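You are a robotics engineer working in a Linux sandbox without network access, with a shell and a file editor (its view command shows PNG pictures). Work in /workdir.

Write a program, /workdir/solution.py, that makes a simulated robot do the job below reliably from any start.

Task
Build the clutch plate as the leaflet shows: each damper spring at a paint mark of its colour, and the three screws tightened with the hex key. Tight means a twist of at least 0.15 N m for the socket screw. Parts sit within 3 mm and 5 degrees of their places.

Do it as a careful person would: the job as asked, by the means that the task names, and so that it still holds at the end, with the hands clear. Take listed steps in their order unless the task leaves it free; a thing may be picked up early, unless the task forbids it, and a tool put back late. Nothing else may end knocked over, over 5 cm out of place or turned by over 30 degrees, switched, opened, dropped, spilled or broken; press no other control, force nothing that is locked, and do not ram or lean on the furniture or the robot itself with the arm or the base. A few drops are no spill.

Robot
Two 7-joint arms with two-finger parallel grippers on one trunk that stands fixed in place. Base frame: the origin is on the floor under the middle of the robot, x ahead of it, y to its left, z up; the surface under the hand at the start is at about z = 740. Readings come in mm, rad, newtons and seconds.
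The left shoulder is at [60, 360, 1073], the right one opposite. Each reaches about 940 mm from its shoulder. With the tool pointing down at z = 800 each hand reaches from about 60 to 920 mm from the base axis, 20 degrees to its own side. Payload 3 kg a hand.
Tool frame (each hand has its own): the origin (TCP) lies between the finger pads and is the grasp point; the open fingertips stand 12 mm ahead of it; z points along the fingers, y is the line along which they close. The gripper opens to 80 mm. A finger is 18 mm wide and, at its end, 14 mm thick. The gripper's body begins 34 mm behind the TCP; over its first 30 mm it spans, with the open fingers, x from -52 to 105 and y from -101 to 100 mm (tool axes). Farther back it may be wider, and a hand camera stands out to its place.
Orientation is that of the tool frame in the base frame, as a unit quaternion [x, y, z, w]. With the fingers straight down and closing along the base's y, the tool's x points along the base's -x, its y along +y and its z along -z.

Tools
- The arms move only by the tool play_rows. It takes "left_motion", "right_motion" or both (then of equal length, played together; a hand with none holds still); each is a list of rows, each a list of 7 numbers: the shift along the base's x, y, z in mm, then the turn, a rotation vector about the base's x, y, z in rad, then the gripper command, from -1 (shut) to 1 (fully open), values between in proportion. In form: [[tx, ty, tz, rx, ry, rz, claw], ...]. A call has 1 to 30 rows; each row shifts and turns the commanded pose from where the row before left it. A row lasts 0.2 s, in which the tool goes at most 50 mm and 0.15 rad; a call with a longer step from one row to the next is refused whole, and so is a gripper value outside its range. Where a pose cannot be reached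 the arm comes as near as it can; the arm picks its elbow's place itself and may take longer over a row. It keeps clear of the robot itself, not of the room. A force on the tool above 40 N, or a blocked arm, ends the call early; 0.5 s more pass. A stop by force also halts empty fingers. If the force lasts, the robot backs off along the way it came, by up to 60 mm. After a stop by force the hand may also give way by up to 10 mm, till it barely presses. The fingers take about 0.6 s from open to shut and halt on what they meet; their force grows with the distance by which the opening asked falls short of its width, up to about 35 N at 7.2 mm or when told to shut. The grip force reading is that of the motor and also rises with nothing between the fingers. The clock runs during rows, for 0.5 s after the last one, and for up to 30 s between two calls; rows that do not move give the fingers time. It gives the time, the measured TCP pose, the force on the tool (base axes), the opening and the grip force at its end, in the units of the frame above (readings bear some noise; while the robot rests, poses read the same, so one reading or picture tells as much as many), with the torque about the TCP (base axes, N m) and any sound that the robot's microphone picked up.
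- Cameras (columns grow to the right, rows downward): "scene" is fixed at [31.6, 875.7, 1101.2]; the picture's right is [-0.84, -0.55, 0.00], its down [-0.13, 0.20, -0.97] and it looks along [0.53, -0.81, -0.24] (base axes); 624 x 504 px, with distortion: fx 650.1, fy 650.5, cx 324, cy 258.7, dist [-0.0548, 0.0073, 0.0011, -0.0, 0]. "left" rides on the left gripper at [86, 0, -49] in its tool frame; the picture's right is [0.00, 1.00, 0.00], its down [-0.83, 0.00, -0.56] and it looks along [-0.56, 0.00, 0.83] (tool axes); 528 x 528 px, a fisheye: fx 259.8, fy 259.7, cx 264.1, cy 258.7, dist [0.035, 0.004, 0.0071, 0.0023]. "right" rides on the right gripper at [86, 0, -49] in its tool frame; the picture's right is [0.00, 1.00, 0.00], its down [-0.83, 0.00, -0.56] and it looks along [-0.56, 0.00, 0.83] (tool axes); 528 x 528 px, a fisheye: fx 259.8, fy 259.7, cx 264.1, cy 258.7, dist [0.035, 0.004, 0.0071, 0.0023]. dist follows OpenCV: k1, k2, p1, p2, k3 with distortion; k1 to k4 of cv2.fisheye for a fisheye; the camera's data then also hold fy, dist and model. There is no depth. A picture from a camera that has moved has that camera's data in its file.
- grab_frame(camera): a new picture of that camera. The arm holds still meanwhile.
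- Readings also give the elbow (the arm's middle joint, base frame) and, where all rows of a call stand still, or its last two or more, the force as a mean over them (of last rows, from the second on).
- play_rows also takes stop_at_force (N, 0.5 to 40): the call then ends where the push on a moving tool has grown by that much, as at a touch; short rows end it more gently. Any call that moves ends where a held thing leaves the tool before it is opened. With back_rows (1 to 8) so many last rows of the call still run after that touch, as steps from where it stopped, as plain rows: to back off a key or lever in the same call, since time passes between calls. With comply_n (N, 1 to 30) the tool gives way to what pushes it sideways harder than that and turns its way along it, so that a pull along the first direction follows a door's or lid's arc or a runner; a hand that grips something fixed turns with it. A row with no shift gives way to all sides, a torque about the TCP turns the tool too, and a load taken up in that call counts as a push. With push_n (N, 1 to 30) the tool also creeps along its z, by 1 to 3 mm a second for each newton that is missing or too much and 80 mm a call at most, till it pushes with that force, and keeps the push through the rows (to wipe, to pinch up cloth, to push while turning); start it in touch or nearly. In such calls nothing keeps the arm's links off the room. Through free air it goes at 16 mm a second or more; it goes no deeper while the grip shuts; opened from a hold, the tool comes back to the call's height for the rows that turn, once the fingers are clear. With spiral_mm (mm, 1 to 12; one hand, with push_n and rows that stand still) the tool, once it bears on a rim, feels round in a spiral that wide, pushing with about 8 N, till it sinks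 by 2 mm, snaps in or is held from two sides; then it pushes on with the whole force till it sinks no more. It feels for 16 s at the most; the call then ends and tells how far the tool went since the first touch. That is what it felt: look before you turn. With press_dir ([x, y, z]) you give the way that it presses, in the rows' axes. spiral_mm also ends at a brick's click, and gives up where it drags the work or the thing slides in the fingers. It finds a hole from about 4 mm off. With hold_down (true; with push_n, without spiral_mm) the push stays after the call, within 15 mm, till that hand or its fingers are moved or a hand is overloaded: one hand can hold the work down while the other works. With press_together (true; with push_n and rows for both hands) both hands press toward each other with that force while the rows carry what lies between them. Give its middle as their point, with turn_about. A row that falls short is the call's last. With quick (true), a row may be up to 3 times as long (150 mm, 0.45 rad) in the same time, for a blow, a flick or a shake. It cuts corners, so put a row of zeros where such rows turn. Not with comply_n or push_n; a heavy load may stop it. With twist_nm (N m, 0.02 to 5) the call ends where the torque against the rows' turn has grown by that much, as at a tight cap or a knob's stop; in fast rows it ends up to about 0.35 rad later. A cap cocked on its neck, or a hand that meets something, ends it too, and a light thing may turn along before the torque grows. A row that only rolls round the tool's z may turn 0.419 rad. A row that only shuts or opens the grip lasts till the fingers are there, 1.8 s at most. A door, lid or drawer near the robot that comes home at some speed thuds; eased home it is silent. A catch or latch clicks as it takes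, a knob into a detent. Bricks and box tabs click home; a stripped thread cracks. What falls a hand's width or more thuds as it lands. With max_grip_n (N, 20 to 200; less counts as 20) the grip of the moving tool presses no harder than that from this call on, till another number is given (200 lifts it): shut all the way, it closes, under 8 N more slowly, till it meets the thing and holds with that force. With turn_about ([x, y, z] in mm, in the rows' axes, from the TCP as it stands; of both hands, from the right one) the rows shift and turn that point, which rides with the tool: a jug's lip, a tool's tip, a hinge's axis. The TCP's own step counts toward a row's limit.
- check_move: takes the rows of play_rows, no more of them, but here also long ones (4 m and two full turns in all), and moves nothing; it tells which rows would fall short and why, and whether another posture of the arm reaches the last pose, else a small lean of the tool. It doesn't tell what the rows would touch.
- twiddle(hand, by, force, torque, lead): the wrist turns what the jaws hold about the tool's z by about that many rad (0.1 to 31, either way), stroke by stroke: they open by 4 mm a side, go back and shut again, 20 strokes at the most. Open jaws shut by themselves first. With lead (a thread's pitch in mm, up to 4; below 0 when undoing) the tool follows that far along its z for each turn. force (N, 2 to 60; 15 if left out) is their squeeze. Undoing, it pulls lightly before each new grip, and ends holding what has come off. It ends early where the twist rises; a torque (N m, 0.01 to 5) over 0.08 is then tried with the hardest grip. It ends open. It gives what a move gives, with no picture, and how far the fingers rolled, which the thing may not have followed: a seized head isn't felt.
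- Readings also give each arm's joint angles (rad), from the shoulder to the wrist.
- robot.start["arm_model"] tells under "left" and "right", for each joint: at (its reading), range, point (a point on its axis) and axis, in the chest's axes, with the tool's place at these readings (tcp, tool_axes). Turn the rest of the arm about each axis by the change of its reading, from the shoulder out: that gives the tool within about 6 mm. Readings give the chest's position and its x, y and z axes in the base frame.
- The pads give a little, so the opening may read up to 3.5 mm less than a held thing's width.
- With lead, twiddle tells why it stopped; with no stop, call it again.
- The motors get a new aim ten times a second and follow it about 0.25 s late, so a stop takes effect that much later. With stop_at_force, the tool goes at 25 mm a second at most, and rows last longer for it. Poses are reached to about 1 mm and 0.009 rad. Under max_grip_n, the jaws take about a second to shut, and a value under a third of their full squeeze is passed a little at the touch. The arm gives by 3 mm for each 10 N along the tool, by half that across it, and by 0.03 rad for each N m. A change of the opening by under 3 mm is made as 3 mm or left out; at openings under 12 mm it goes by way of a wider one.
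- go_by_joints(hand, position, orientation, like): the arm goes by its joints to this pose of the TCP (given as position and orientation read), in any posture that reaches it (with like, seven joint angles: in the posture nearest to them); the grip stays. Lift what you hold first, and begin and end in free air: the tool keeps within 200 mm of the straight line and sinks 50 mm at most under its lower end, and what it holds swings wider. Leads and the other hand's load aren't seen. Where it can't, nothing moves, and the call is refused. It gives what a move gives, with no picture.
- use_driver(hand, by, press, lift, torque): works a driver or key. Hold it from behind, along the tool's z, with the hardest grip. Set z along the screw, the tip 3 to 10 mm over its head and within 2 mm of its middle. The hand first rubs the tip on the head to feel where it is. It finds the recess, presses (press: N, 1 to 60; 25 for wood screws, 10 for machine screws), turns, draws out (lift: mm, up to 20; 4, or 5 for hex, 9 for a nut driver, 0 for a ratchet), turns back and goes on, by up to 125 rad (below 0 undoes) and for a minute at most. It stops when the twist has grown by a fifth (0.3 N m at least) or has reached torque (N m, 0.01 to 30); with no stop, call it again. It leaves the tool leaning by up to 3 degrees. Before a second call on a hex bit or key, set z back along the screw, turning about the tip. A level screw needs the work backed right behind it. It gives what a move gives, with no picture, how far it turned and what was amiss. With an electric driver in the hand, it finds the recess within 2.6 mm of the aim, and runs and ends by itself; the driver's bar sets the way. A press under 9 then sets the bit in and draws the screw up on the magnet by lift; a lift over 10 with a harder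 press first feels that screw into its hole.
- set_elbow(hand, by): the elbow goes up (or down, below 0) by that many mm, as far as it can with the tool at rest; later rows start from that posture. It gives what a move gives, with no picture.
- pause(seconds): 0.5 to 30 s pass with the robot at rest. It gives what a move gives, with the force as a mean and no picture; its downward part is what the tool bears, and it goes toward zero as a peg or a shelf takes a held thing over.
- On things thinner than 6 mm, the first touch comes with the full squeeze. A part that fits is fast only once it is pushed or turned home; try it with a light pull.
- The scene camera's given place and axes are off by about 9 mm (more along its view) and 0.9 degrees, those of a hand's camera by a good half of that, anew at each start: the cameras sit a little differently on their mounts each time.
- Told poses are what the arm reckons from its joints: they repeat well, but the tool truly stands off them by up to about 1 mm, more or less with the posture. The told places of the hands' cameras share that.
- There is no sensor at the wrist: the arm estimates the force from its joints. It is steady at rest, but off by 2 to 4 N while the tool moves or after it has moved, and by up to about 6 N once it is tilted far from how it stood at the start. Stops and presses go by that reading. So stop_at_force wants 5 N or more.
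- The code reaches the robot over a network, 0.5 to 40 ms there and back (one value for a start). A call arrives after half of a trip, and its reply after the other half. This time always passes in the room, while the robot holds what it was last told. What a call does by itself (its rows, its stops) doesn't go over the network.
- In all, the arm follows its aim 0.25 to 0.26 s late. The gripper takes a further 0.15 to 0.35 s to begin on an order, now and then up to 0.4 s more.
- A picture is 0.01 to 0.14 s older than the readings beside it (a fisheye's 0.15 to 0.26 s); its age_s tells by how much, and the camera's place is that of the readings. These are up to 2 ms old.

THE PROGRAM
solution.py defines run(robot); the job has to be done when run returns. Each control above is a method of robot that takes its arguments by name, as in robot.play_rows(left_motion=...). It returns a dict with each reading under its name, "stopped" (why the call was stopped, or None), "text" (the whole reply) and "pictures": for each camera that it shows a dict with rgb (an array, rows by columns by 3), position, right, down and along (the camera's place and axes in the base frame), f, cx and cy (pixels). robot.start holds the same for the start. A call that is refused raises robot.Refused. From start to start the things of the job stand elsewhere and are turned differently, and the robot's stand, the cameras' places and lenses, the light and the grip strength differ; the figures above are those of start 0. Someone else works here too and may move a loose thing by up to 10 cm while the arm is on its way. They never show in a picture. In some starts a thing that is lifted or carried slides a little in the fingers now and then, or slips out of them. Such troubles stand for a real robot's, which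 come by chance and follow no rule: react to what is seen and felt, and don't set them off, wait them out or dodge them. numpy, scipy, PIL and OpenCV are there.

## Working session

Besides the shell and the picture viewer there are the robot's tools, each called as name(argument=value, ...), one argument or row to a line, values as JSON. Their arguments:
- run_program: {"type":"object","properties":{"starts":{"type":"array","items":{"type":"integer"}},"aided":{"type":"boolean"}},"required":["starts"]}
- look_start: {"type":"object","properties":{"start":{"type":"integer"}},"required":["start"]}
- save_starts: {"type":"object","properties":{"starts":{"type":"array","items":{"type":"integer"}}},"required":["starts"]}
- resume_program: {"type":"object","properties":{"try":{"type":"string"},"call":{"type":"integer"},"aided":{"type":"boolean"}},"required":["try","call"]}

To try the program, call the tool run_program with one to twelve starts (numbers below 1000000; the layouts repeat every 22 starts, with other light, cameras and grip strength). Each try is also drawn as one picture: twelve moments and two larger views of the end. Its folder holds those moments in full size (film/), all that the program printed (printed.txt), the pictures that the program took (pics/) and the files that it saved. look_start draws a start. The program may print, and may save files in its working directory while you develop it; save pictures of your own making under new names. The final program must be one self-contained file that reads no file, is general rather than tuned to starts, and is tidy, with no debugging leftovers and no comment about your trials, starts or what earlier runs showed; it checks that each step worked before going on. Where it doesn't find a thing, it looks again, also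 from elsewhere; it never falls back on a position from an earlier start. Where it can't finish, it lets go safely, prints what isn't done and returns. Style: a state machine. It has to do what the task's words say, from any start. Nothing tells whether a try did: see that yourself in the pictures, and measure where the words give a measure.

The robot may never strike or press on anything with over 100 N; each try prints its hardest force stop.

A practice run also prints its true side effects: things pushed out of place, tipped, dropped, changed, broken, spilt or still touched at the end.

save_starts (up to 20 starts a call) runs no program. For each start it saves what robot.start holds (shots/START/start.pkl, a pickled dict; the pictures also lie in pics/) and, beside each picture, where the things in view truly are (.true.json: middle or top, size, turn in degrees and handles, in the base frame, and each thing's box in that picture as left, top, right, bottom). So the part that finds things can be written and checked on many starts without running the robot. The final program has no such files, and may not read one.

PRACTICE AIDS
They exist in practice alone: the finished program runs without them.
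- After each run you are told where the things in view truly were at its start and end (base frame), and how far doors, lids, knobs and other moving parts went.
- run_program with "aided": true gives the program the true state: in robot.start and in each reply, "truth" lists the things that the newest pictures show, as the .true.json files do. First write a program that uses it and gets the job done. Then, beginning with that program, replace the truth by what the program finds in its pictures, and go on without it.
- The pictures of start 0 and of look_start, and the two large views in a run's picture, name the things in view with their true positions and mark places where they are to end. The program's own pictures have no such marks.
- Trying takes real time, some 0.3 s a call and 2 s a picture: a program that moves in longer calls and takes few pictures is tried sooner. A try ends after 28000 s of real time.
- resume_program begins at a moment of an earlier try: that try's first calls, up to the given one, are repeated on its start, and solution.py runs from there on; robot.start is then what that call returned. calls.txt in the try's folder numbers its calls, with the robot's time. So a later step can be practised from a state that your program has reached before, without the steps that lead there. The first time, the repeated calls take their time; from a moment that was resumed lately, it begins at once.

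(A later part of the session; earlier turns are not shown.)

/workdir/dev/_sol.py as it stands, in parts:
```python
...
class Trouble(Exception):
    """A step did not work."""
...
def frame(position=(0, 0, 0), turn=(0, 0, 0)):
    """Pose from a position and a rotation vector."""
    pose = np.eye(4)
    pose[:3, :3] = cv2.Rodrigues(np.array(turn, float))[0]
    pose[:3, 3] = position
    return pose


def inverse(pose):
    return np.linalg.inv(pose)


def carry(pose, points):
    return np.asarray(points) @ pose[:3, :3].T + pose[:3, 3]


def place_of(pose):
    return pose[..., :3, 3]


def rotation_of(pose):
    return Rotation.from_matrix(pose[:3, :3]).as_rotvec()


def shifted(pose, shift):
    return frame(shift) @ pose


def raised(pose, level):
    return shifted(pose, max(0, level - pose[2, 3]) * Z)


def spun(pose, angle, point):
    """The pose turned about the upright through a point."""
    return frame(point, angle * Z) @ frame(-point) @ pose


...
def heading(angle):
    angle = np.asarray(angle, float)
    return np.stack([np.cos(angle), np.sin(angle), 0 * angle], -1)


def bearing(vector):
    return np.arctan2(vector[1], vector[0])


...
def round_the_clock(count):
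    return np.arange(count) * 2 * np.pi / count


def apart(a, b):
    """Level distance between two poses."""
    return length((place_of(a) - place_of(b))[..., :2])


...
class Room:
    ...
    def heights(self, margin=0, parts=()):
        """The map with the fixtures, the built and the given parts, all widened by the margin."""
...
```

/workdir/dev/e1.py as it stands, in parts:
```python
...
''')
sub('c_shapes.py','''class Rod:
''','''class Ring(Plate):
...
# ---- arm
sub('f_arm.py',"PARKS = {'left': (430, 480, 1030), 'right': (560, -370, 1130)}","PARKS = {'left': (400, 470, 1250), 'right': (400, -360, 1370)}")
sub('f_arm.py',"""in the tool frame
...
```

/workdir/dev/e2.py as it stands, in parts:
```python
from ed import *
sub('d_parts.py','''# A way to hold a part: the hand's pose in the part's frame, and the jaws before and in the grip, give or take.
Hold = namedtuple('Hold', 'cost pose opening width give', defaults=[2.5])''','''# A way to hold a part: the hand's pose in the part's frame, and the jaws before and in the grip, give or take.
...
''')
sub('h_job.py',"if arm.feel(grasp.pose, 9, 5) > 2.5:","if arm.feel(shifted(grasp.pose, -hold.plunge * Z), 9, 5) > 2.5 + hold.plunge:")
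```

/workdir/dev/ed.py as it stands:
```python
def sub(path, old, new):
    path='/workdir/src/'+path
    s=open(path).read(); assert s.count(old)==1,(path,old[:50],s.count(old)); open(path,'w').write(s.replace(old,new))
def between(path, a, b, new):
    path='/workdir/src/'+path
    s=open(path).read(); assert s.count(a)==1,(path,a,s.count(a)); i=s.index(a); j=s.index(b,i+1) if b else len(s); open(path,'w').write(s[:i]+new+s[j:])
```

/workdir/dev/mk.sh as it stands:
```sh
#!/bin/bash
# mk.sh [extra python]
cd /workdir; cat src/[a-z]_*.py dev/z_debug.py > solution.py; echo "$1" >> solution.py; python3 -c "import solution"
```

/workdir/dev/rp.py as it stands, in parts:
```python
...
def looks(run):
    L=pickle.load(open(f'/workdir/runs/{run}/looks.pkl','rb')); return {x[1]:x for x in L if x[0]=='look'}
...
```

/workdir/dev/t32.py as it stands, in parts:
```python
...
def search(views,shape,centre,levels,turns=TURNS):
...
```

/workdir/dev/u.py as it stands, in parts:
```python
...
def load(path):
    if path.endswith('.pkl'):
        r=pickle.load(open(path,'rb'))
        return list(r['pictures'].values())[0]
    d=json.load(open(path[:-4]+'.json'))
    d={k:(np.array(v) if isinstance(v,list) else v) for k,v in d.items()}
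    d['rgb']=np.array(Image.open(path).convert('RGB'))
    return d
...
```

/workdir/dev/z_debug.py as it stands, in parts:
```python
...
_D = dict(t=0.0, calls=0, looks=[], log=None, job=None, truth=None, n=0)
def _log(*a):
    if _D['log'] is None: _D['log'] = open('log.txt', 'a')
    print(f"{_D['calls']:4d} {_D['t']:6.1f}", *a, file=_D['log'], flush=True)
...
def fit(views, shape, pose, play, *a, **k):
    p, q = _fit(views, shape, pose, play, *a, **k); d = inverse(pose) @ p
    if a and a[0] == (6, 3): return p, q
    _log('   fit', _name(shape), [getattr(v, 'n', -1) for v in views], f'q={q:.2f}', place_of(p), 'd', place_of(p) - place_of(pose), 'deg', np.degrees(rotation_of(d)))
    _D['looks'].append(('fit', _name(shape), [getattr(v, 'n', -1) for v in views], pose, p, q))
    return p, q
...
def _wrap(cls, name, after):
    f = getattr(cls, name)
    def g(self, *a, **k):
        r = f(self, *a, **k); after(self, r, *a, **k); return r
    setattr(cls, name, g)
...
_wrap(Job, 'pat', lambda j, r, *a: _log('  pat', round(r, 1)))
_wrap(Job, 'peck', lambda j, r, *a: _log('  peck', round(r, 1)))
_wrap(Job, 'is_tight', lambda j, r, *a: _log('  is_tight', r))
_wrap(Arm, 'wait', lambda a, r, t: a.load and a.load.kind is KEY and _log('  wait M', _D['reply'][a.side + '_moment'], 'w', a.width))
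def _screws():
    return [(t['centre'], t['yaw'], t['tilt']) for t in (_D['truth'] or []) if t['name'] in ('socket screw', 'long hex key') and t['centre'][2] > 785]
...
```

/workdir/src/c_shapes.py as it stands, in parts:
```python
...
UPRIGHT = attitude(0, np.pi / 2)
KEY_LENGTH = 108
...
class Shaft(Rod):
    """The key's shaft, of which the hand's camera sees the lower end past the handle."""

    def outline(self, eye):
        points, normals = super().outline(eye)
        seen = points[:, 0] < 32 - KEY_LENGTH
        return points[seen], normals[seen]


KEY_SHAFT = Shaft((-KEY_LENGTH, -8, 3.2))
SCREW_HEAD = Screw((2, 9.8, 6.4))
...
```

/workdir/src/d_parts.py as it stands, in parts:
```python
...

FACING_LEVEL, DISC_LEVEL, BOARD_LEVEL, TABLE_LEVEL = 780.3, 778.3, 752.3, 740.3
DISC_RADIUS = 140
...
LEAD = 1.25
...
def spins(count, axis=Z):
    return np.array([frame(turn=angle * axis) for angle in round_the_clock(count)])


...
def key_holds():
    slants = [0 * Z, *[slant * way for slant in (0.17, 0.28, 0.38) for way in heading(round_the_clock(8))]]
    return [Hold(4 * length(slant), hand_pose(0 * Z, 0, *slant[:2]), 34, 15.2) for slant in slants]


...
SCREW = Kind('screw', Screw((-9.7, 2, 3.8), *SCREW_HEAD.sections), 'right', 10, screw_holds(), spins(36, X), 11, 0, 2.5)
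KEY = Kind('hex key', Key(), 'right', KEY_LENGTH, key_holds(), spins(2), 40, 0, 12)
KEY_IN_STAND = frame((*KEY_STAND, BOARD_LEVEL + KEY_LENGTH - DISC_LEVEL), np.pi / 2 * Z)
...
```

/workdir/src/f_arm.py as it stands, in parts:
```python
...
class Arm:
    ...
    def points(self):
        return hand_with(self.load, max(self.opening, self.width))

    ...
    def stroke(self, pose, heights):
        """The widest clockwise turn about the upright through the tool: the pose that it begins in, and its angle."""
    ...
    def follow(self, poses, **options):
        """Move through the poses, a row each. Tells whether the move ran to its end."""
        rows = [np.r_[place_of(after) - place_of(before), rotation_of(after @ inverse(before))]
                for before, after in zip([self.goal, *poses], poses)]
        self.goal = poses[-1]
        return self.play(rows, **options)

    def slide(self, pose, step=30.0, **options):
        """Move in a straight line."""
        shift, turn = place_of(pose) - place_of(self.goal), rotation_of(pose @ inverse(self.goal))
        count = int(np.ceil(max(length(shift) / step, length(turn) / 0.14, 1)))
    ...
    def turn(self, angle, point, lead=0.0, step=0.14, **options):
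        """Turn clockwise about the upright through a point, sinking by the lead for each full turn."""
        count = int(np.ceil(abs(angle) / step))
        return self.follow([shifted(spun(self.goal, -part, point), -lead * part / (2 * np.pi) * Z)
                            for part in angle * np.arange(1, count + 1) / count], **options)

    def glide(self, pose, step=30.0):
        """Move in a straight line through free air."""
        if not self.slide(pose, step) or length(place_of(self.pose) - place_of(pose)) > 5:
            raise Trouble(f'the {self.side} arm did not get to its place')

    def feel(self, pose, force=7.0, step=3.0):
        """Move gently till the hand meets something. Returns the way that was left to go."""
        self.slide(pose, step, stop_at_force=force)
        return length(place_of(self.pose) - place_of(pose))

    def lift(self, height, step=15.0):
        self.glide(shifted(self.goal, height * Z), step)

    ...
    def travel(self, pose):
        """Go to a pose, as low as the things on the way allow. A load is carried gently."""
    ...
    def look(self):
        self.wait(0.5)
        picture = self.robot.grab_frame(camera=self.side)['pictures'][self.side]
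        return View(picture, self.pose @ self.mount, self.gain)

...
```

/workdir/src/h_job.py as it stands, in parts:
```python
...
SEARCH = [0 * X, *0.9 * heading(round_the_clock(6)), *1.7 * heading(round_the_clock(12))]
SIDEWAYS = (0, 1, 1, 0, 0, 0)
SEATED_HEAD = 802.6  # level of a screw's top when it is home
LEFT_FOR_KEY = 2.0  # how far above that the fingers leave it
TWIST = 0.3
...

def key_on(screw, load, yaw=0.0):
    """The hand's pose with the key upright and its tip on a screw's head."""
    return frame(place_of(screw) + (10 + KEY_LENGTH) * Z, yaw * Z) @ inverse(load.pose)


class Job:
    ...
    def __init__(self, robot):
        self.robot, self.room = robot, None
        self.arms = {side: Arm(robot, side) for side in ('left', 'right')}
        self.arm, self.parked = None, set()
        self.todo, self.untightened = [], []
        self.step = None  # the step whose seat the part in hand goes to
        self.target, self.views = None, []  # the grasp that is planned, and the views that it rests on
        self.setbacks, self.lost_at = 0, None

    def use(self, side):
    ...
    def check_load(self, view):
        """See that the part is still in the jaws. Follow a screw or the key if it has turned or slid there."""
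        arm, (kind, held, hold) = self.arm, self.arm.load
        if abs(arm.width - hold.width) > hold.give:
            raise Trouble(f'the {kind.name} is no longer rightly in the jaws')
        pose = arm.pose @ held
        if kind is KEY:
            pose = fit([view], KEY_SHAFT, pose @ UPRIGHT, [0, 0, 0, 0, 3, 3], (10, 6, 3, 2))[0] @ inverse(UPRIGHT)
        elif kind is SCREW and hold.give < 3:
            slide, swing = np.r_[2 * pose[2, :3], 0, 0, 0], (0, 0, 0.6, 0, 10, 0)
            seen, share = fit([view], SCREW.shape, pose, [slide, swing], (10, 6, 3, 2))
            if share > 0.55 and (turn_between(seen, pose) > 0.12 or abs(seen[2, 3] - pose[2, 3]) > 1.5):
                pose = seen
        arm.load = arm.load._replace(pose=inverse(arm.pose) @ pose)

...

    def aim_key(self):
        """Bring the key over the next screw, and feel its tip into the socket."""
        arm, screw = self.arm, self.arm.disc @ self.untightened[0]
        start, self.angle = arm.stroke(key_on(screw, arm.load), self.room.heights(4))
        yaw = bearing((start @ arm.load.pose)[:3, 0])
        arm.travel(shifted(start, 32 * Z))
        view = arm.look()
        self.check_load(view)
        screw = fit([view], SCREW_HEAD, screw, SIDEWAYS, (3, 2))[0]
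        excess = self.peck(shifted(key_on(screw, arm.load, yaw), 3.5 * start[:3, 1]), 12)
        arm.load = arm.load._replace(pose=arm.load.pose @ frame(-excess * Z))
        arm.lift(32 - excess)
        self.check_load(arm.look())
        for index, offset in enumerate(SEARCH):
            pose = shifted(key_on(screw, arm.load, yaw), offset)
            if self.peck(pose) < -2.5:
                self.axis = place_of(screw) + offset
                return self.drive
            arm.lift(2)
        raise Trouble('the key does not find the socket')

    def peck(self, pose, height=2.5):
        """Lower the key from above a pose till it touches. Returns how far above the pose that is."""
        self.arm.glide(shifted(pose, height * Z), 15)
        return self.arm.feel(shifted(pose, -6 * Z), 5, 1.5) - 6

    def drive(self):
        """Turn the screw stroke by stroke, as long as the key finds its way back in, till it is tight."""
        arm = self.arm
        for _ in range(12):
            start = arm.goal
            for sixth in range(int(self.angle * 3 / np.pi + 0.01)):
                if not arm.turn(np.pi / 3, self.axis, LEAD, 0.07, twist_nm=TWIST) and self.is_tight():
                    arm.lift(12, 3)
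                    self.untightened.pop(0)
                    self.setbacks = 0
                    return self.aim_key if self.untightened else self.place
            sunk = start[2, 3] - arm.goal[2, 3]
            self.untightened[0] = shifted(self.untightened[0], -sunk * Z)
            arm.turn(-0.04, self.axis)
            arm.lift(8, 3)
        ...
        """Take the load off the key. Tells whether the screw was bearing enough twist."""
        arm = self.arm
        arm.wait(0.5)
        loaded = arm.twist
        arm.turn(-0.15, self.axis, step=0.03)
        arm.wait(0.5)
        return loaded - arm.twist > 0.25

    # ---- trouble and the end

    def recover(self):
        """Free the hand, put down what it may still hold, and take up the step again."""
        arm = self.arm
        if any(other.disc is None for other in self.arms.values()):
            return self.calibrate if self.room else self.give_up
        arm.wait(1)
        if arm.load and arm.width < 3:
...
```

```bash
cd /workdir && rm -rf dev/src_v3 && cp -r src dev/src_v3 && cat > dev/e3.py <<'E'
from ed import *
sub('c_shapes.py', "seen = points[:, 0] < 32 - KEY_LENGTH", "seen = points[:, 0] < 14 - KEY_LENGTH")
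sub('c_shapes.py', '''    """The key's shaft, of which the hand's camera sees the lower end past the handle."""
''', '''    """The key's shaft, of which the hand's camera sees the lower end past the handle."""

    sure, play = 0.72, (0, 0, 0, 0, 3, 3)
    leans = [frame(turn=0.06 * ring * np.roll(way, 1)) for ring in range(1, 6) for way in heading(round_the_clock(6 * ring))]
''')
sub('d_parts.py', "key_holds(), spins(2), 40, 0, 12)", "key_holds(), spins(2), 55, 0, 12)")
sub('d_parts.py', "FACING_LEVEL, DISC_LEVEL, BOARD_LEVEL, TABLE_LEVEL = 780.3,", "COVER_LEVEL, FACING_LEVEL, DISC_LEVEL, BOARD_LEVEL, TABLE_LEVEL = 794.8, 780.3,")
sub('h_job.py', "LEFT_FOR_KEY = 2.0 ", "LEFT_FOR_KEY = 1.6 ")
sub('h_job.py', "        self.setbacks, self.lost_at = 0, None\n", "        self.socket, self.stroke, self.misses = None, 0, 0  # where the key turns, and how far at a time\n        self.setbacks, self.lost_at = 0, None\n")
sub('h_job.py', "            pose = fit([view], KEY_SHAFT, pose @ UPRIGHT, [0, 0, 0, 0, 3, 3], (10, 6, 3, 2))[0] @ inverse(UPRIGHT)\n", "            pose = measure_key(view, pose)\n")
sub('h_job.py', "def key_on(screw, load, yaw=0.0):", '''def measure_key(view, pose):
    """The held key's pose, swung about its handle to where the tip shows; as it was if the tip does not show clearly."""
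    shape, start = KEY_SHAFT, pose @ UPRIGHT
    shaft, share = fit([view], shape, start, shape.play)
    if share < shape.sure:
        rough = max((fit([view], shape, start @ lean, shape.play, (6, 3)) for lean in shape.leans), key=lambda item: item[1])
        shaft, share = fit([view], shape, rough[0], shape.play)
    return shaft @ inverse(UPRIGHT) if share > shape.sure else pose


def key_on(screw, load, yaw=0.0):''')
between('h_job.py', "    def aim_key(self):", "    # ---- trouble and the end", '''    def aim_key(self):
        """Gauge the key's tip on the cover, where it also shows clearly, and set it on the next screw."""
        arm, screw = self.arm, self.arm.disc @ self.untightened[0]
        if self.setbacks >= PATIENCE:
            raise Trouble('the screw does not get tight')
        start, self.stroke = arm.stroke(key_on(screw, arm.load), self.room.heights(4))
        yaw, eye = bearing((start @ arm.load.pose)[:3, 0]), start @ arm.mount
        beside = min((spun(screw, angle, place_of(arm.disc)) for angle in (-0.28, 0.28)), key=lambda pose: apart(pose, eye))
        beside[2, 3] = COVER_LEVEL - 10
        touch = key_on(beside, arm.load, yaw)
        arm.travel(shifted(touch, 22 * Z))
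        arm.glide(shifted(touch, 9 * Z))
        excess = arm.feel(shifted(touch, -4 * Z), 5, 2) - 4
        if arm.stopped:
            arm.load = arm.load._replace(pose=arm.load.pose @ frame(-excess * Z))
        arm.lift(4)
        view = arm.look()
        self.check_load(view)
        if excess < -3:
            raise Trouble('the key does not meet the cover')
        screw = fit([view], SCREW_HEAD, screw, SIDEWAYS, (4, 3, 2))[0]
        self.socket = shifted(screw, SEARCH[self.misses // 2 % 7])
        pose = key_on(self.socket, arm.load, yaw)
        arm.follow([raised(arm.goal, pose[2, 3] + 4), *[shifted(pose, 4 * Z)] * 2])
        arm.feel(shifted(pose, -6 * Z), 5, 1.5)
        return self.drive

    def drive(self):
        """One stroke of the key. Lightly pressed, it drops into the hexagon as it begins to turn."""
        arm = self.arm
        tight = self.wind(min(self.stroke, 1.3), push_n=3, press_dir=[0, 0, -1])
        inside = 2.8 < key_on(self.socket, arm.load)[2, 3] - arm.pose[2, 3] < 7
        if inside and not tight:
            tight = self.wind(self.stroke - 1.3)
            level = max(self.socket[2, 3] - LEAD * (self.stroke - 0.4) / (2 * np.pi), SEATED_HEAD - 10)
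            self.untightened[0][2, 3] = level - DISC_LEVEL
        arm.turn(-0.12, place_of(self.socket))
        arm.lift(14, 5)
        self.misses = 0 if inside else self.misses + 1
        self.setbacks += 0.3 if inside else 0.5
        if tight:
            self.untightened.pop(0)
            self.setbacks = 0
        return self.aim_key if self.untightened else self.place

    def wind(self, angle, **options):
        """Turn the key in the screw. Tells whether the screw has come tight."""
        arm, axis = self.arm, place_of(self.socket)
        while angle > 0.1:
            start = arm.pose
            if arm.turn(angle, axis, LEAD, 0.1, twist_nm=TWIST, **options):
                break
            if self.is_tight():
                return True
            angle -= rotation_of(start @ inverse(arm.pose))[2] % (2 * np.pi)
        return False

    def is_tight(self):
        """Turn a little farther: a tight screw makes the handle pry the jaws apart."""
        arm = self.arm
        width = arm.width
        for _ in range(5):
            arm.turn(0.05, place_of(self.socket))
        if arm.width - width < 0.6:
            return False
        arm.turn(-0.25, place_of(self.socket))
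        return True

''')
sub('f_arm.py', "        self.goal = poses[-1]\n        return self.play(rows, **options)\n", """        self.goal = poses[-1]
        done = self.play(rows, **options)
        if 'push_n' in options:
            self.goal = shifted(self.goal, (self.pose[2, 3] - self.goal[2, 3]) * Z)
        return done
""")
E
cd dev && python3 e3.py && cd .. && python3 - <<'E'
import re
s=open('/workdir/dev/z_debug.py').read()
s=s.replace("_wrap(Job, 'peck', lambda j, r, *a: _log('  peck', round(r, 1)))\n","_wrap(Job, 'wind', lambda j, r, *a, **k: _log('  wind', r, 'depth %.1f' % (key_on(j.socket, j.arm.load)[2, 3] - j.arm.pose[2, 3]), 'stroke %.1f' % j.stroke))\n")
s=s.replace("_wrap(Arm, 'wait', lambda a, r, t: a.load and a.load.kind is KEY and _log('  wait M', _D['reply'][a.side + '_moment'], 'w', a.width))\n","")
open('/workdir/dev/z_debug.py','w').write(s)
E
cat >> dev/hook_key.txt <<'E'
PATIENCE = 6
E
dev/mk.sh "$(cat dev/hook_key.txt)"; cat > dev/t41.py <<'E'
from st import *
import glob
for run in ('017_start72','017_start80','017_start79','017_start66','017_start74'):
    L=pickle.load(open(f'/workdir/runs/{run}/looks.pkl','rb'))
    F=[f for f in L if f[0]=='fit' and f[1]=='KEY_SHAFT'][:7]
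    for f in F:
        v=view(run,f[2][0]); p0=f[3]@inverse(UPRIGHT); t=time.time()
        s=fit([v],KEY_SHAFT,f[3],KEY_SHAFT.play)[1]; p=measure_key(v,p0)
        T=[x for x in v.truth if 'key' in x['name']]
        print(run,f[2],round(s,2),carry(p,-108*Z)-carry(p0,-108*Z),'truth',T and (T[0]['centre']-carry(p,-50*Z)),round(time.time()-t,1))
E
cd dev; cat lib.py | head; python3 t41.py
```

```text
import sys,pickle,glob,json,time
src=''.join(open(f).read() for f in sorted(glob.glob('/workdir/src/[a-z]_*.py')))
if open('/workdir/dev/_sol.py').read()!=src: open('/workdir/dev/_sol.py','w').write(src)
from _sol import *
import _sol as S
from u import save,tile,label,gam,up
np.set_printoptions(precision=2,suppress=True,linewidth=200)
def rec(path):
    r=pickle.load(open(f'/workdir/runs/{path}.pkl','rb')); h=list(r['pictures'])[0]; s=r['state']
    return r['pictures'][h],(frame(s[h+'_position'],Rotation.from_quat(s[h+'_orientation']).as_rotvec()) if h!='scene' else None),r
017_start72 [153] 0.9 [ 0.35 -0.65  0.  ] truth [ 0.27 -0.13 -0.2 ] 0.0
017_start72 [159] 0.52 [-5.29  1.99  0.16] truth [ 2.7  -1.22 -0.48] 0.7
017_start72 [164] 0.39 [0. 0. 0.] truth [-1.04  0.05 -0.82] 0.7
017_start72 [226] 0.55 [-13.67   3.83   0.89] truth [ 4.13 -1.68 -0.93] 0.6
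017_start72 [231] 0.52 [-22.74 -21.28   4.46] truth [ 6.47 11.83 -7.16] 0.7
017_start72 [258] 0.45 [-14.17  -9.6    1.37] truth [-0.18 -0.56 -4.22] 0.7
017_start72 [263] 0.55 [-15.5   -5.71   1.34] truth [-1.49 -0.24 -8.62] 0.7
017_start80 [146] 0.84 [ 0.06 -0.87  0.01] truth [ 0.17 -0.08 -0.7 ] 0.0
017_start80 [151] 0.81 [ 1.13 -0.4   0.01] truth [ 0.27 -0.36 -0.7 ] 0.0
017_start80 [156] 0.66 [-22.97 -18.35   4.1 ] truth [10.97  8.31 -1.68] 0.7
017_start80 [177] 0.75 [-0.15 -0.88  0.  ] truth [ 0.26 -0.6   0.32] 0.0
017_start80 [182] 0.81 [ 0.25  0.1  -0.  ] truth [ 0.21 -0.89  0.01] 0.0
017_start80 [244] 0.62 [1.77 5.04 0.13] truth [-1.08 -2.91  0.15] 0.7
017_start80 [249] 1.0 [-2.38  0.68  0.04] truth [ 0.47 -0.08  0.01] 0.0
017_start79 [197] 0.87 [-0.76 -1.15  0.  ] truth [-0.12 -0.55 -0.7 ] 0.0
017_start79 [202] 0.81 [0.45 0.41 0.  ] truth [ 0.14 -0.59 -0.3 ] 0.0
017_start79 [207] 0.74 [-0.48  0.84  0.01] truth [ 0.94 -0.74  1.23] 0.0
017_start79 [277] 0.35 [0. 0. 0.] truth [1.66 3.79 2.13] 0.6
017_start79 [282] 0.48 [13.8   0.66  0.99] truth [ 0.38 -0.08 -0.19] 0.6
017_start79 [345] 0.35 [ 3.39 18.21  1.63] truth [-0.91  0.19  1.41] 0.7
017_start79 [350] 0.22 [ 5.52 11.79  0.77] truth [-0.83  0.12 -0.57] 0.6
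017_start66 [157] 0.94 [-0.26 -1.44  0.01] truth [ 0.35  0.21 -0.4 ] 0.0
017_start66 [162] 0.84 [0.13 0.16 0.  ] truth [ 0.23  0.25 -0.6 ] 0.0
017_start66 [167] 0.94 [-0.21 -0.03  0.  ] truth [-0.04  0.1  -0.2 ] 0.0
017_start66 [229] 0.84 [-2.93 -3.49  0.09] truth [-0.07 -0.25  0.16] 0.0
017_start66 [234] 0.97 [-0.1  -0.38 -0.  ] truth [-0.22 -0.19 -0.11] 0.0
017_start66 [296] 0.42 [-3.45 -4.4   0.15] truth [ 0.2  -0.15  0.41] 0.7
017_start66 [301] 0.48 [-9.32 -2.85  0.47] truth [-1.03 -0.08 -5.35] 0.7
017_start74 [154] 0.84 [ 0.32 -1.2   0.01] truth [-0.43 -0.2  -0.23] 0.0
017_start74 [159] 0.94 [-0.18  0.14  0.  ] truth [-0.43 -0.43 -1.03] 0.0
017_start74 [164] 0.91 [-0.54 -0.6   0.  ] truth [ 0.05 -0.99  0.14] 0.0
017_start74 [180] 0.91 [-3.34 -0.26  0.06] truth [-0.29 -0.49 -0.19] 0.0
017_start74 [185] 0.84 [-0.31 -0.44  0.  ] truth [-0.18 -0.68  0.32] 0.0
017_start74 [208] 0.78 [-0.68 -2.66  0.04] truth [-0.18  0.14  0.5 ] 0.0
```

```bash
cd /workdir/dev && cat > e4.py <<'E'
from ed import *
between('c_shapes.py', "        seen = points[:, 0] < 14 - KEY_LENGTH", "KEY_SHAFT = Shaft", """        counts = (points[:, 0] < 45 - KEY_LENGTH) + 2 * (points[:, 0] < 1 - KEY_LENGTH)
        return points.repeat(counts, 0), normals.repeat(counts, 0)


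""")
sub('c_shapes.py', "sure, play = 0.72, (0, 0, 0, 0, 3, 3)", "sure, play = 0.7, (0, 0, 0, 0, 3, 3)")
sub('c_shapes.py', "of which the hand's camera sees the lower end past the handle.", "of which the hand's camera sees the lower end; the tip counts threefold.")
E
python3 e4.py; python3 t41.py
```

```text
017_start72 [153] 0.88 [ 0.34 -0.65  0.  ] truth [ 0.27 -0.12 -0.2 ] 0.0
017_start72 [159] 0.6 [0. 0. 0.] truth [ 0.25 -0.3  -0.4 ] 0.7
017_start72 [164] 0.58 [-1.65  0.46  0.01] truth [-0.27 -0.17 -0.82] 0.7
017_start72 [226] 0.55 [-5.93  0.37  0.14] truth [ 0.54 -0.08 -0.59] 0.7
017_start72 [231] 0.34 [0. 0. 0.] truth [-4.06  1.98 -5.09] 0.7
017_start72 [258] 0.37 [-14.17  -9.61   1.37] truth [-0.17 -0.55 -4.22] 0.7
017_start72 [263] 0.54 [-15.45  -5.72   1.33] truth [-1.51 -0.24 -8.62] 0.7
017_start80 [146] 0.91 [-0.06 -0.86  0.01] truth [ 0.23 -0.08 -0.7 ] 0.0
017_start80 [151] 0.75 [ 1.15 -0.34  0.01] truth [ 0.26 -0.38 -0.7 ] 0.0
017_start80 [156] 0.73 [-1.32  0.45  0.01] truth [ 0.95 -0.39  0.22] 0.0
017_start80 [177] 0.64 [0. 0. 0.] truth [ 0.19 -1.01  0.32] 0.7
017_start80 [182] 0.79 [ 0.2   0.03 -0.  ] truth [ 0.23 -0.86  0.01] 0.0
017_start80 [244] 0.55 [-19.57   3.02   1.98] truth [ 8.8  -1.97 -0.71] 0.7
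017_start80 [249] 0.93 [-2.38  0.68  0.04] truth [ 0.47 -0.08  0.01] 0.0
017_start79 [197] 0.87 [-0.72 -1.16  0.  ] truth [-0.13 -0.55 -0.7 ] 0.0
017_start79 [202] 0.8 [ 0.12  0.12 -0.  ] truth [ 0.29 -0.45 -0.3 ] 0.0
017_start79 [207] 0.89 [-0.51  0.73  0.01] truth [ 0.95 -0.68  1.23] 0.0
017_start79 [277] 0.33 [ 1.65 11.44  0.66] truth [ 0.9  -1.5   1.83] 0.7
017_start79 [282] 0.49 [13.8   0.69  0.99] truth [ 0.38 -0.09 -0.19] 0.7
017_start79 [345] 0.35 [ 3.33 18.13  1.62] truth [-0.88  0.23  1.42] 0.7
017_start79 [350] 0.29 [ 5.49 11.68  0.76] truth [-0.81  0.17 -0.56] 0.7
017_start66 [157] 0.84 [-0.19 -1.42  0.01] truth [ 0.32  0.21 -0.4 ] 0.0
017_start66 [162] 0.82 [0.14 0.17 0.  ] truth [ 0.22  0.25 -0.6 ] 0.0
017_start66 [167] 0.91 [-0.24 -0.01  0.  ] truth [-0.03  0.09 -0.2 ] 0.0
017_start66 [229] 0.9 [-2.93 -3.47  0.09] truth [-0.07 -0.26  0.16] 0.0
017_start66 [234] 0.87 [-0.09 -0.38 -0.  ] truth [-0.22 -0.19 -0.11] 0.0
017_start66 [296] 0.4 [-3.44 -4.41  0.15] truth [ 0.19 -0.14  0.41] 0.7
017_start66 [301] 0.33 [-9.32 -3.06  0.47] truth [-1.03  0.02 -5.35] 0.7
017_start74 [154] 0.94 [ 0.34 -1.22  0.01] truth [-0.44 -0.19 -0.23] 0.0
017_start74 [159] 0.86 [-0.18  0.21  0.  ] truth [-0.43 -0.46 -1.03] 0.0
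017_start74 [164] 0.91 [-0.55 -0.58  0.  ] truth [ 0.05 -1.    0.14] 0.0
017_start74 [180] 0.83 [-3.29 -0.48  0.06] truth [-0.31 -0.38 -0.19] 0.0
017_start74 [185] 0.84 [-0.34 -0.07  0.  ] truth [-0.17 -0.85  0.32] 0.0
017_start74 [208] 0.87 [-0.77 -2.65  0.04] truth [-0.13  0.14  0.5 ] 0.0
```

```bash
cd /workdir/dev && cat > e5.py <<'E'
from ed import *
between('h_job.py', "        excess = arm.feel(shifted(touch, -4 * Z), 5, 2) - 4", "        screw = fit([view], SCREW_HEAD, screw, SIDEWAYS, (4, 3, 2))[0]", """        held = arm.load.pose @ frame((10 - arm.feel(shifted(touch, -10 * Z), 5, 2)) * Z)
        held[2, 3] = np.clip(held[2, 3], -2, 10)
        arm.load = arm.load._replace(pose=held)
        arm.glide(shifted(key_on(beside, arm.load, yaw), 4 * Z))
        view = arm.look()
        self.check_load(view)
""")
E
python3 e5.py; cd ..; dev/mk.sh "$(cat dev/hook_key.txt)"
```

```text
(no output)
```

run_program(
  starts=[67,68,79,72,80,66],
  aided=true,
)

```text
start 67: the program ran to its end; ended at 537 s after 409 calls; force stops 0; side effects: none; picture: runs/020_start67/film.png
truly, at the start (base frame, mm): splined hub middle [515.0, 295.0, 768.0], turned 149.0 degrees; damper cover middle [507.0, -338.0, 759.0], turned -90.0 degrees; friction washer middle [373.0, -270.0, 761.0], turned -90.0 degrees; friction washer middle [373.0, -420.0, 761.0], turned -90.0 degrees; blue preload ring middle [373.0, -345.0, 761.0], turned -90.0 degrees; red damper spring middle [364.0, 219.0, 762.0], turned -13.0 degrees; yellow damper spring middle [313.0, 293.0, 762.0], turned 134.0 degrees; red damper spring middle [383.0, 187.0, 762.0], turned -90.0 degrees; yellow damper spring middle [321.0, 187.0, 762.0], turned -90.0 degrees; red damper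 spring middle [500.0, 150.0, 762.0], turned -157.0 degrees; yellow damper spring middle [321.0, 119.0, 762.0], turned -90.0 degrees; socket screw middle [305.0, -260.0, 763.0], turned -90.0 degrees; socket screw middle [252.0, -313.0, 746.0], turned -57.0 degrees; socket screw middle [305.0, -356.0, 763.0], turned -90.0 degrees; lined clutch disc middle [447.0, -80.0, 788.0], turned -90.0 degrees; clutch job board middle [435.0, -80.0, 761.0], turned -90.0 degrees
truly, at the end (base frame, mm): splined hub middle [515.0, 295.0, 768.0], turned 149.0 degrees; damper cover middle [447.0, -80.0, 799.0], turned -90.0 degrees; friction washer middle [373.0, -270.0, 761.0], turned -90.0 degrees; friction washer middle [373.0, -420.0, 761.0], turned -90.0 degrees; blue preload ring middle [373.0, -345.0, 761.0], turned -90.0 degrees; red damper spring middle [364.0, 219.0, 762.0], turned -13.0 degrees; yellow damper spring middle [313.0, 293.0, 762.0], turned 134.0 degrees; red damper spring middle [383.0, 187.0, 762.0], turned -90.0 degrees; yellow damper spring middle [321.0, 187.0, 762.0], turned -90.0 degrees; red damper spring middle [500.0, 150.0, 762.0], turned -157.0 degrees; yellow damper spring middle [321.0, 119.0, 762.0], turned -90.0 degrees; socket screw middle [482.0, -20.0, 793.0], turned -100.0 degrees; socket screw middle [252.0, -313.0, 746.0], turned -57.0 degrees; socket screw middle [305.0, -356.0, 763.0], turned -90.0 degrees; long hex key middle [301.0, -430.0, 810.0], turned -90.0 degrees; lined clutch disc middle [447.0, -80.0, 788.0], turned -90.0 degrees
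Not done: hex key
t=537 real=1969 ['234:the hex key does not sit rightly', '269:the hex key does not sit rightly', '304:the hex key does not sit rightly', '339:the hex key does not sit rightly', '374:the hex key does not sit rightly', '409:the hex key does not sit rightly']

start 68: the program ran to its end; ended at 234 s after 160 calls; force stops 0; side effects: clutch key is still touched; picture: runs/020_start68/film.png
truly, at the start (base frame, mm): splined hub middle [794.0, 338.0, 768.0], turned -76.0 degrees; damper cover middle [807.0, -288.0, 759.0], turned -90.0 degrees; friction washer middle [673.0, -220.0, 761.0], turned -90.0 degrees; friction washer middle [673.0, -370.0, 761.0], turned -90.0 degrees; blue preload ring middle [673.0, -295.0, 761.0], turned -90.0 degrees; red damper spring middle [662.0, 347.0, 762.0], turned 120.0 degrees; yellow damper spring middle [661.0, 285.0, 762.0], turned -72.0 degrees; red damper spring middle [683.0, 237.0, 762.0], turned -90.0 degrees; yellow damper spring middle [588.0, 220.0, 762.0], turned 111.0 degrees; red damper spring middle [683.0, 169.0, 762.0], turned -90.0 degrees; yellow damper spring middle [621.0, 169.0, 762.0], turned -90.0 degrees; socket screw middle [605.0, -210.0, 763.0], turned -90.0 degrees; socket screw middle [605.0, -258.0, 763.0], turned -90.0 degrees; socket screw middle [552.0, -286.0, 746.0], turned -124.0 degrees; long hex key middle [603.0, -380.0, 810.0], turned -90.0 degrees; lined clutch disc middle [747.0, -30.0, 788.0], turned -90.0 degrees
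truly, at the end (base frame, mm): splined hub middle [794.0, 338.0, 768.0], turned -76.0 degrees; damper cover middle [747.0, -30.0, 799.0], turned 30.0 degrees; friction washer middle [673.0, -220.0, 761.0], turned -90.0 degrees; friction washer middle [673.0, -370.0, 761.0], turned -90.0 degrees; blue preload ring middle [673.0, -295.0, 761.0], turned -90.0 degrees; red damper spring middle [662.0, 347.0, 762.0], turned 120.0 degrees; yellow damper spring middle [661.0, 285.0, 762.0], turned -72.0 degrees; red damper spring middle [683.0, 237.0, 762.0], turned -90.0 degrees; yellow damper spring middle [588.0, 220.0, 762.0], turned 111.0 degrees; red damper spring middle [683.0, 169.0, 762.0], turned -90.0 degrees; yellow damper spring middle [621.0, 169.0, 762.0], turned -90.0 degrees; socket screw middle [782.0, 31.0, 794.0], turned 160.0 degrees; socket screw middle [605.0, -258.0, 763.0], turned -90.0 degrees; socket screw middle [552.0, -286.0, 746.0], turned -124.0 degrees; long hex key middle [602.0, -380.0, 1005.0], turned -91.0 degrees
Not done: hex key
t=234 real=823 ['150:the right arm has no free way', '152:the right arm has no free way', '154:the right arm has no free way', '156:the right arm has no free way', '158:the right arm has no free way', '160:the right arm has no free way']

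start 79: the program ran to its end; ended at 416 s after 298 calls; force stops 4, the hardest at 45 N; side effects: none; picture: runs/020_start79/film.png
truly, at the start (base frame, mm): splined hub middle [507.0, 182.0, 768.0], turned -90.0 degrees; damper cover middle [507.0, -338.0, 759.0], turned -90.0 degrees; friction washer middle [373.0, -270.0, 761.0], turned -90.0 degrees; friction washer middle [373.0, -420.0, 761.0], turned -90.0 degrees; blue preload ring middle [373.0, -345.0, 761.0], turned -90.0 degrees; red damper spring middle [497.0, 297.0, 762.0], turned -162.0 degrees; yellow damper spring middle [335.0, 299.0, 762.0], turned -153.0 degrees; red damper spring middle [393.0, 231.0, 762.0], turned -16.0 degrees; yellow damper spring middle [321.0, 187.0, 762.0], turned -90.0 degrees; red damper spring middle [383.0, 119.0, 762.0], turned -90.0 degrees; yellow damper spring middle [321.0, 119.0, 762.0], turned -90.0 degrees; socket screw middle [266.0, -245.0, 747.0], turned 81.0 degrees; socket screw middle [264.0, -322.0, 746.0], turned -173.0 degrees; socket screw middle [305.0, -356.0, 763.0], turned -90.0 degrees; clutch plate leaflet middle [751.0, 3.0, 873.0], turned -83.0 degrees; lined clutch disc middle [447.0, -80.0, 788.0], turned -90.0 degrees
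truly, at the end (base frame, mm): splined hub middle [507.0, 182.0, 768.0], turned -90.0 degrees; damper cover middle [448.0, -79.0, 799.0], turned 31.0 degrees; friction washer middle [373.0, -270.0, 761.0], turned -90.0 degrees; friction washer middle [373.0, -420.0, 761.0], turned -90.0 degrees; blue preload ring middle [373.0, -345.0, 761.0], turned -90.0 degrees; red damper spring middle [497.0, 297.0, 762.0], turned -162.0 degrees; yellow damper spring middle [335.0, 299.0, 762.0], turned -153.0 degrees; red damper spring middle [393.0, 231.0, 762.0], turned -16.0 degrees; yellow damper spring middle [321.0, 187.0, 762.0], turned -90.0 degrees; red damper spring middle [383.0, 119.0, 762.0], turned -90.0 degrees; yellow damper spring middle [321.0, 119.0, 762.0], turned -90.0 degrees; socket screw middle [266.0, -245.0, 747.0], turned 81.0 degrees; socket screw middle [264.0, -322.0, 746.0], turned -173.0 degrees; socket screw middle [482.0, -19.0, 793.0], turned -113.0 degrees; lined clutch disc middle [447.0, -80.0, 788.0], turned -90.0 degrees; clutch job board middle [435.0, -80.0, 761.0], turned -90.0 degrees
Not done: hex key
t=416 real=1450 ['59:the cover does not sit rightly', '246:the right arm was stopped on its way', '249:the right arm was stopped on its way', '252:the right arm was stopped on its way', '255:the right arm was stopped on its way', '276:no hex key is within reach']

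start 72: the program ran to its end; ended at 296 s after 209 calls; force stops 0; side effects: none; picture: runs/020_start72/film.png
truly, at the start (base frame, mm): splined hub middle [757.0, 182.0, 768.0], turned -90.0 degrees; damper cover middle [783.0, -423.0, 759.0], turned 99.0 degrees; friction washer middle [623.0, -270.0, 761.0], turned -90.0 degrees; friction washer middle [623.0, -420.0, 761.0], turned -90.0 degrees; blue preload ring middle [623.0, -345.0, 761.0], turned -90.0 degrees; red damper spring middle [708.0, 404.0, 750.0], turned -1.0 degrees; yellow damper spring middle [590.0, 294.0, 762.0], turned -129.0 degrees; red damper spring middle [633.0, 187.0, 762.0], turned -90.0 degrees; yellow damper spring middle [571.0, 187.0, 762.0], turned -90.0 degrees; red damper spring middle [633.0, 119.0, 762.0], turned -90.0 degrees; yellow damper spring middle [571.0, 119.0, 762.0], turned -90.0 degrees; socket screw middle [526.0, -259.0, 758.0], turned -15.0 degrees; socket screw middle [555.0, -308.0, 763.0], turned -90.0 degrees; socket screw middle [555.0, -356.0, 763.0], turned -90.0 degrees; long hex key middle [553.0, -430.0, 810.0], turned -90.0 degrees; lined clutch disc middle [697.0, -80.0, 788.0], turned -90.0 degrees
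truly, at the end (base frame, mm): splined hub middle [757.0, 182.0, 768.0], turned -90.0 degrees; damper cover middle [698.0, -80.0, 799.0], turned -90.0 degrees; friction washer middle [623.0, -270.0, 761.0], turned -90.0 degrees; friction washer middle [623.0, -420.0, 761.0], turned -90.0 degrees; blue preload ring middle [623.0, -345.0, 761.0], turned -90.0 degrees; red damper spring middle [708.0, 404.0, 750.0], turned -1.0 degrees; yellow damper spring middle [590.0, 294.0, 762.0], turned -129.0 degrees; red damper spring middle [633.0, 187.0, 762.0], turned -90.0 degrees; yellow damper spring middle [571.0, 187.0, 762.0], turned -90.0 degrees; red damper spring middle [633.0, 119.0, 762.0], turned -90.0 degrees; yellow damper spring middle [571.0, 119.0, 762.0], turned -90.0 degrees
t=296 real=1173 []

start 80: the program ran to its end; ended at 284 s after 205 calls; force stops 0; side effects: none; picture: runs/020_start80/film.png
truly, at the start (base frame, mm): splined hub middle [607.0, 232.0, 768.0], turned -90.0 degrees; damper cover middle [621.0, -354.0, 759.0], turned -167.0 degrees; friction washer middle [473.0, -220.0, 761.0], turned -90.0 degrees; friction washer middle [473.0, -370.0, 761.0], turned -90.0 degrees; blue preload ring middle [473.0, -295.0, 761.0], turned -90.0 degrees; red damper spring middle [466.0, 354.0, 762.0], turned 154.0 degrees; yellow damper spring middle [412.0, 366.0, 762.0], turned 22.0 degrees; red damper spring middle [444.0, 264.0, 762.0], turned 173.0 degrees; yellow damper spring middle [385.0, 215.0, 762.0], turned 172.0 degrees; red damper spring middle [483.0, 169.0, 762.0], turned -90.0 degrees; yellow damper spring middle [421.0, 169.0, 762.0], turned -90.0 degrees; socket screw middle [405.0, -210.0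, 763.0], turned -90.0 degrees; socket screw middle [405.0, -258.0, 763.0], turned -90.0 degrees; socket screw middle [368.0, -321.0, 750.0], turned -162.0 degrees; long hex key middle [403.0, -380.0, 810.0], turned -90.0 degrees; lined clutch disc middle [547.0, -30.0, 788.0], turned -90.0 degrees
truly, at the end (base frame, mm): splined hub middle [607.0, 232.0, 768.0], turned -90.0 degrees; damper cover middle [547.0, -30.0, 799.0], turned -90.0 degrees; friction washer middle [473.0, -220.0, 761.0], turned -90.0 degrees; friction washer middle [473.0, -370.0, 761.0], turned -90.0 degrees; blue preload ring middle [473.0, -295.0, 761.0], turned -90.0 degrees; red damper spring middle [466.0, 354.0, 762.0], turned 154.0 degrees; yellow damper spring middle [412.0, 366.0, 762.0], turned 22.0 degrees; red damper spring middle [444.0, 264.0, 762.0], turned 173.0 degrees; yellow damper spring middle [385.0, 215.0, 762.0], turned 172.0 degrees; red damper spring middle [483.0, 169.0, 762.0], turned -90.0 degrees; yellow damper spring middle [421.0, 169.0, 762.0], turned -90.0 degrees; socket screw middle [582.0, -90.0, 793.0], turned -159.0 degrees; socket screw middle [405.0, -258.0, 763.0], turned -90.0 degrees; socket screw middle [368.0, -321.0, 750.0], turned -162.0 degrees
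t=284 real=1122 []

start 66: the program ran to its end; ended at 301 s after 228 calls; force stops 0; side effects: none; picture: runs/020_start66/film.png
truly, at the start (base frame, mm): splined hub middle [607.0, 332.0, 768.0], turned -90.0 degrees; damper cover middle [611.0, -266.0, 759.0], turned -179.0 degrees; friction washer middle [473.0, -120.0, 761.0], turned -90.0 degrees; friction washer middle [473.0, -270.0, 761.0], turned -90.0 degrees; blue preload ring middle [473.0, -195.0, 761.0], turned -90.0 degrees; red damper spring middle [560.0, 445.0, 762.0], turned -109.0 degrees; yellow damper spring middle [421.0, 405.0, 762.0], turned -90.0 degrees; red damper spring middle [472.0, 310.0, 762.0], turned -180.0 degrees; yellow damper spring middle [421.0, 337.0, 762.0], turned -90.0 degrees; red damper spring middle [483.0, 269.0, 762.0], turned -90.0 degrees; yellow damper spring middle [421.0, 269.0, 762.0], turned -90.0 degrees; socket screw middle [359.0, -36.0, 750.0], turned 148.0 degrees; socket screw middle [405.0, -158.0, 763.0], turned -90.0 degrees; socket screw middle [357.0, -198.0, 750.0], turned -165.0 degrees; long hex key middle [403.0, -280.0, 810.0], turned -90.0 degrees; lined clutch disc middle [547.0, 70.0, 788.0], turned -90.0 degrees
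truly, at the end (base frame, mm): splined hub middle [607.0, 332.0, 768.0], turned -90.0 degrees; damper cover middle [548.0, 70.0, 799.0], turned -90.0 degrees; friction washer middle [473.0, -120.0, 761.0], turned -90.0 degrees; friction washer middle [473.0, -270.0, 761.0], turned -90.0 degrees; blue preload ring middle [473.0, -195.0, 761.0], turned -90.0 degrees; red damper spring middle [560.0, 445.0, 762.0], turned -109.0 degrees; yellow damper spring middle [421.0, 405.0, 762.0], turned -90.0 degrees; red damper spring middle [472.0, 310.0, 762.0], turned -180.0 degrees; yellow damper spring middle [421.0, 337.0, 762.0], turned -90.0 degrees; red damper spring middle [483.0, 269.0, 762.0], turned -90.0 degrees; yellow damper spring middle [421.0, 269.0, 762.0], turned -90.0 degrees; socket screw middle [359.0, -36.0, 750.0], turned 148.0 degrees; socket screw middle [582.0, 10.0, 793.0], turned 41.0 degrees; socket screw middle [357.0, -198.0, 750.0], turned -165.0 degrees
t=301 real=1174 []
```

```bash
cd /workdir; cat > dev/kv.py <<'E'
import sys,re,glob
run=glob.glob(f'/workdir/runs/{sys.argv[1]}*')[0]; out=[]; cur=''
for l in open(run+'/log.txt'):
    b=l[12:].strip()
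    if b.startswith('STATE aim_key'): out.append(cur); cur=l[:12].split()[0]+' '+l[:12].split()[1]
    elif b.startswith('STATE') and cur and 'drive' not in b: out.append(cur); cur=''
    if not cur: continue
    if b.startswith('key tip'):
        m=re.findall(r'\], (-?[\d.]+), (\d+)\)',b); cur+=' tip'+re.sub(' +',' ',b[b.index('['):b.index(']')+1])+''.join(f' {float(a):.0f}/{t}' for a,t in m)
    if b.startswith('fit KEY'): cur+=' '+re.search(r'q=[\d.]+',b).group(0)
    if b.startswith('feel'): cur+=' f'+re.search(r'off \[.*?(-?[\d.]+) *\]',b).group(1)
    if b.startswith('turn 0.05'): cur+=' (%s %s)'%(re.search(r'M \[.*, (.*?)\]',b).group(1),re.search(r' w ([\d.]+)',b).group(1))
    if 'torque grew' in b: cur+=' STOP'
    if b.startswith(('wind','TROUBLE')): cur+=' '+b.replace('stroke ','s').replace('depth ','d').replace('wind ','').replace('False','F').replace('True','TIGHT')
print('\n'.join(x for x in out+[cur] if x))
E
for s in 66 67 72 79 80; do echo == $s; python3 dev/kv.py 020_start$s; done
```

```text
== 66
156 196.3 f10.4 q=0.76 tip[ -1.4 0.1 108.3] 129/0 -180/1 f5.9 F d4.9 s4.9 F d5.9 s4.9
172 227.8 f10. q=0.78 tip[ -2.5 0.7 108.3] -116/0 180/0 f6.1 F d0.1 s4.9
186 250.5 f9.9 q=0.85 tip[ -2.8 0.8 108.2] -176/0 -180/1 f5.1 F d5.0 s4.9 STOP (0.26 14.8) (0.36 14.8) (0.38 14.8) (0.44 14.8) (0.46 14.8) STOP (0.7 15.9) (0.66 16.1) (0.68 16.6) (0.56 17.2) (0.56 17.7) TIGHT d4.0 s4.9
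== 67
152 213.0 f10.4 q=0.85 tip[ -1.9 38.1 101.1] -147/0 150/1 f5.3 F d1.1 s4.4
166 235.8 f9.9 q=0.75 tip[ -2.5 36.2 101.6] -148/0 160/1 f4.4 F d4.3 s4.5 F d3.7 s4.5
181 260.4 f9.8 q=0.88 tip[ -2.6 35.3 101.7] -2/0 160/1 f4.7 F d2.0 s4.5
196 285.4 f9.9 q=0.86 tip[ -3.3 34.7 101.8] -55/0 161/0 f0.6 STOP (0.55 14.8) (0.52 14.8) (0.67 14.8) (0.81 14.8) (0.64 14.8) STOP (0.96 16.5) (1.04 16.8) (1.01 17.4) (0.86 18.0) (0.96 18.6) TIGHT d6.3 s4.5
== 72
157 210.3 f10.6 q=0.93 tip[ -1.5 -0. 108.3] 24/0 160/1 f5.4 F d4.8 s4.7 F d6.3 s4.7
174 243.1 f9.6 q=0.95 tip[ -3.1 -0.2 107.9] 168/0 160/0 f5.5 F d5.4 s4.7 STOP (0.39 15.0) (0.33 15.2) (0.44 15.5) (0.46 15.8) (0.57 16.0) TIGHT d5.9 s4.7
== 79
197 267.8 f10.4 q=0.68 q=0.69 tip[ -1.1 39.9 100.5] -110/0 150/0 f4.3 F d2.9 s4.4 F d2.8 s4.4
213 299.5 f9.7 q=0.87 tip[ -1.3 38.7 100.7] 58/0 150/1 f4.5 F d3.4 s4.4 STOP (0.33 15.2) (0.43 15.2) (0.39 15.2) (0.51 15.5) (0.64 15.8) TIGHT d4.7 s4.4
== 80
149 197.3 f10. q=0.85 tip[ -1.3 -0. 108.3] -107/0 170/0 f1.5 F d4.8 s4.7 F d5.5 s4.7
165 228.9 f10.1 q=0.92 tip[ -1.3 0.2 108.4] -2/0 170/0 f5. F d5.1 s4.7 STOP (-0.01 14.8) (0.34 14.8) (0.41 14.8) (0.36 14.8) (0.47 14.8) STOP (0.41 14.8) (0.44 15.0) (0.75 15.2) (0.74 15.2) (0.67 15.6) TIGHT d4.6 s4.7
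```

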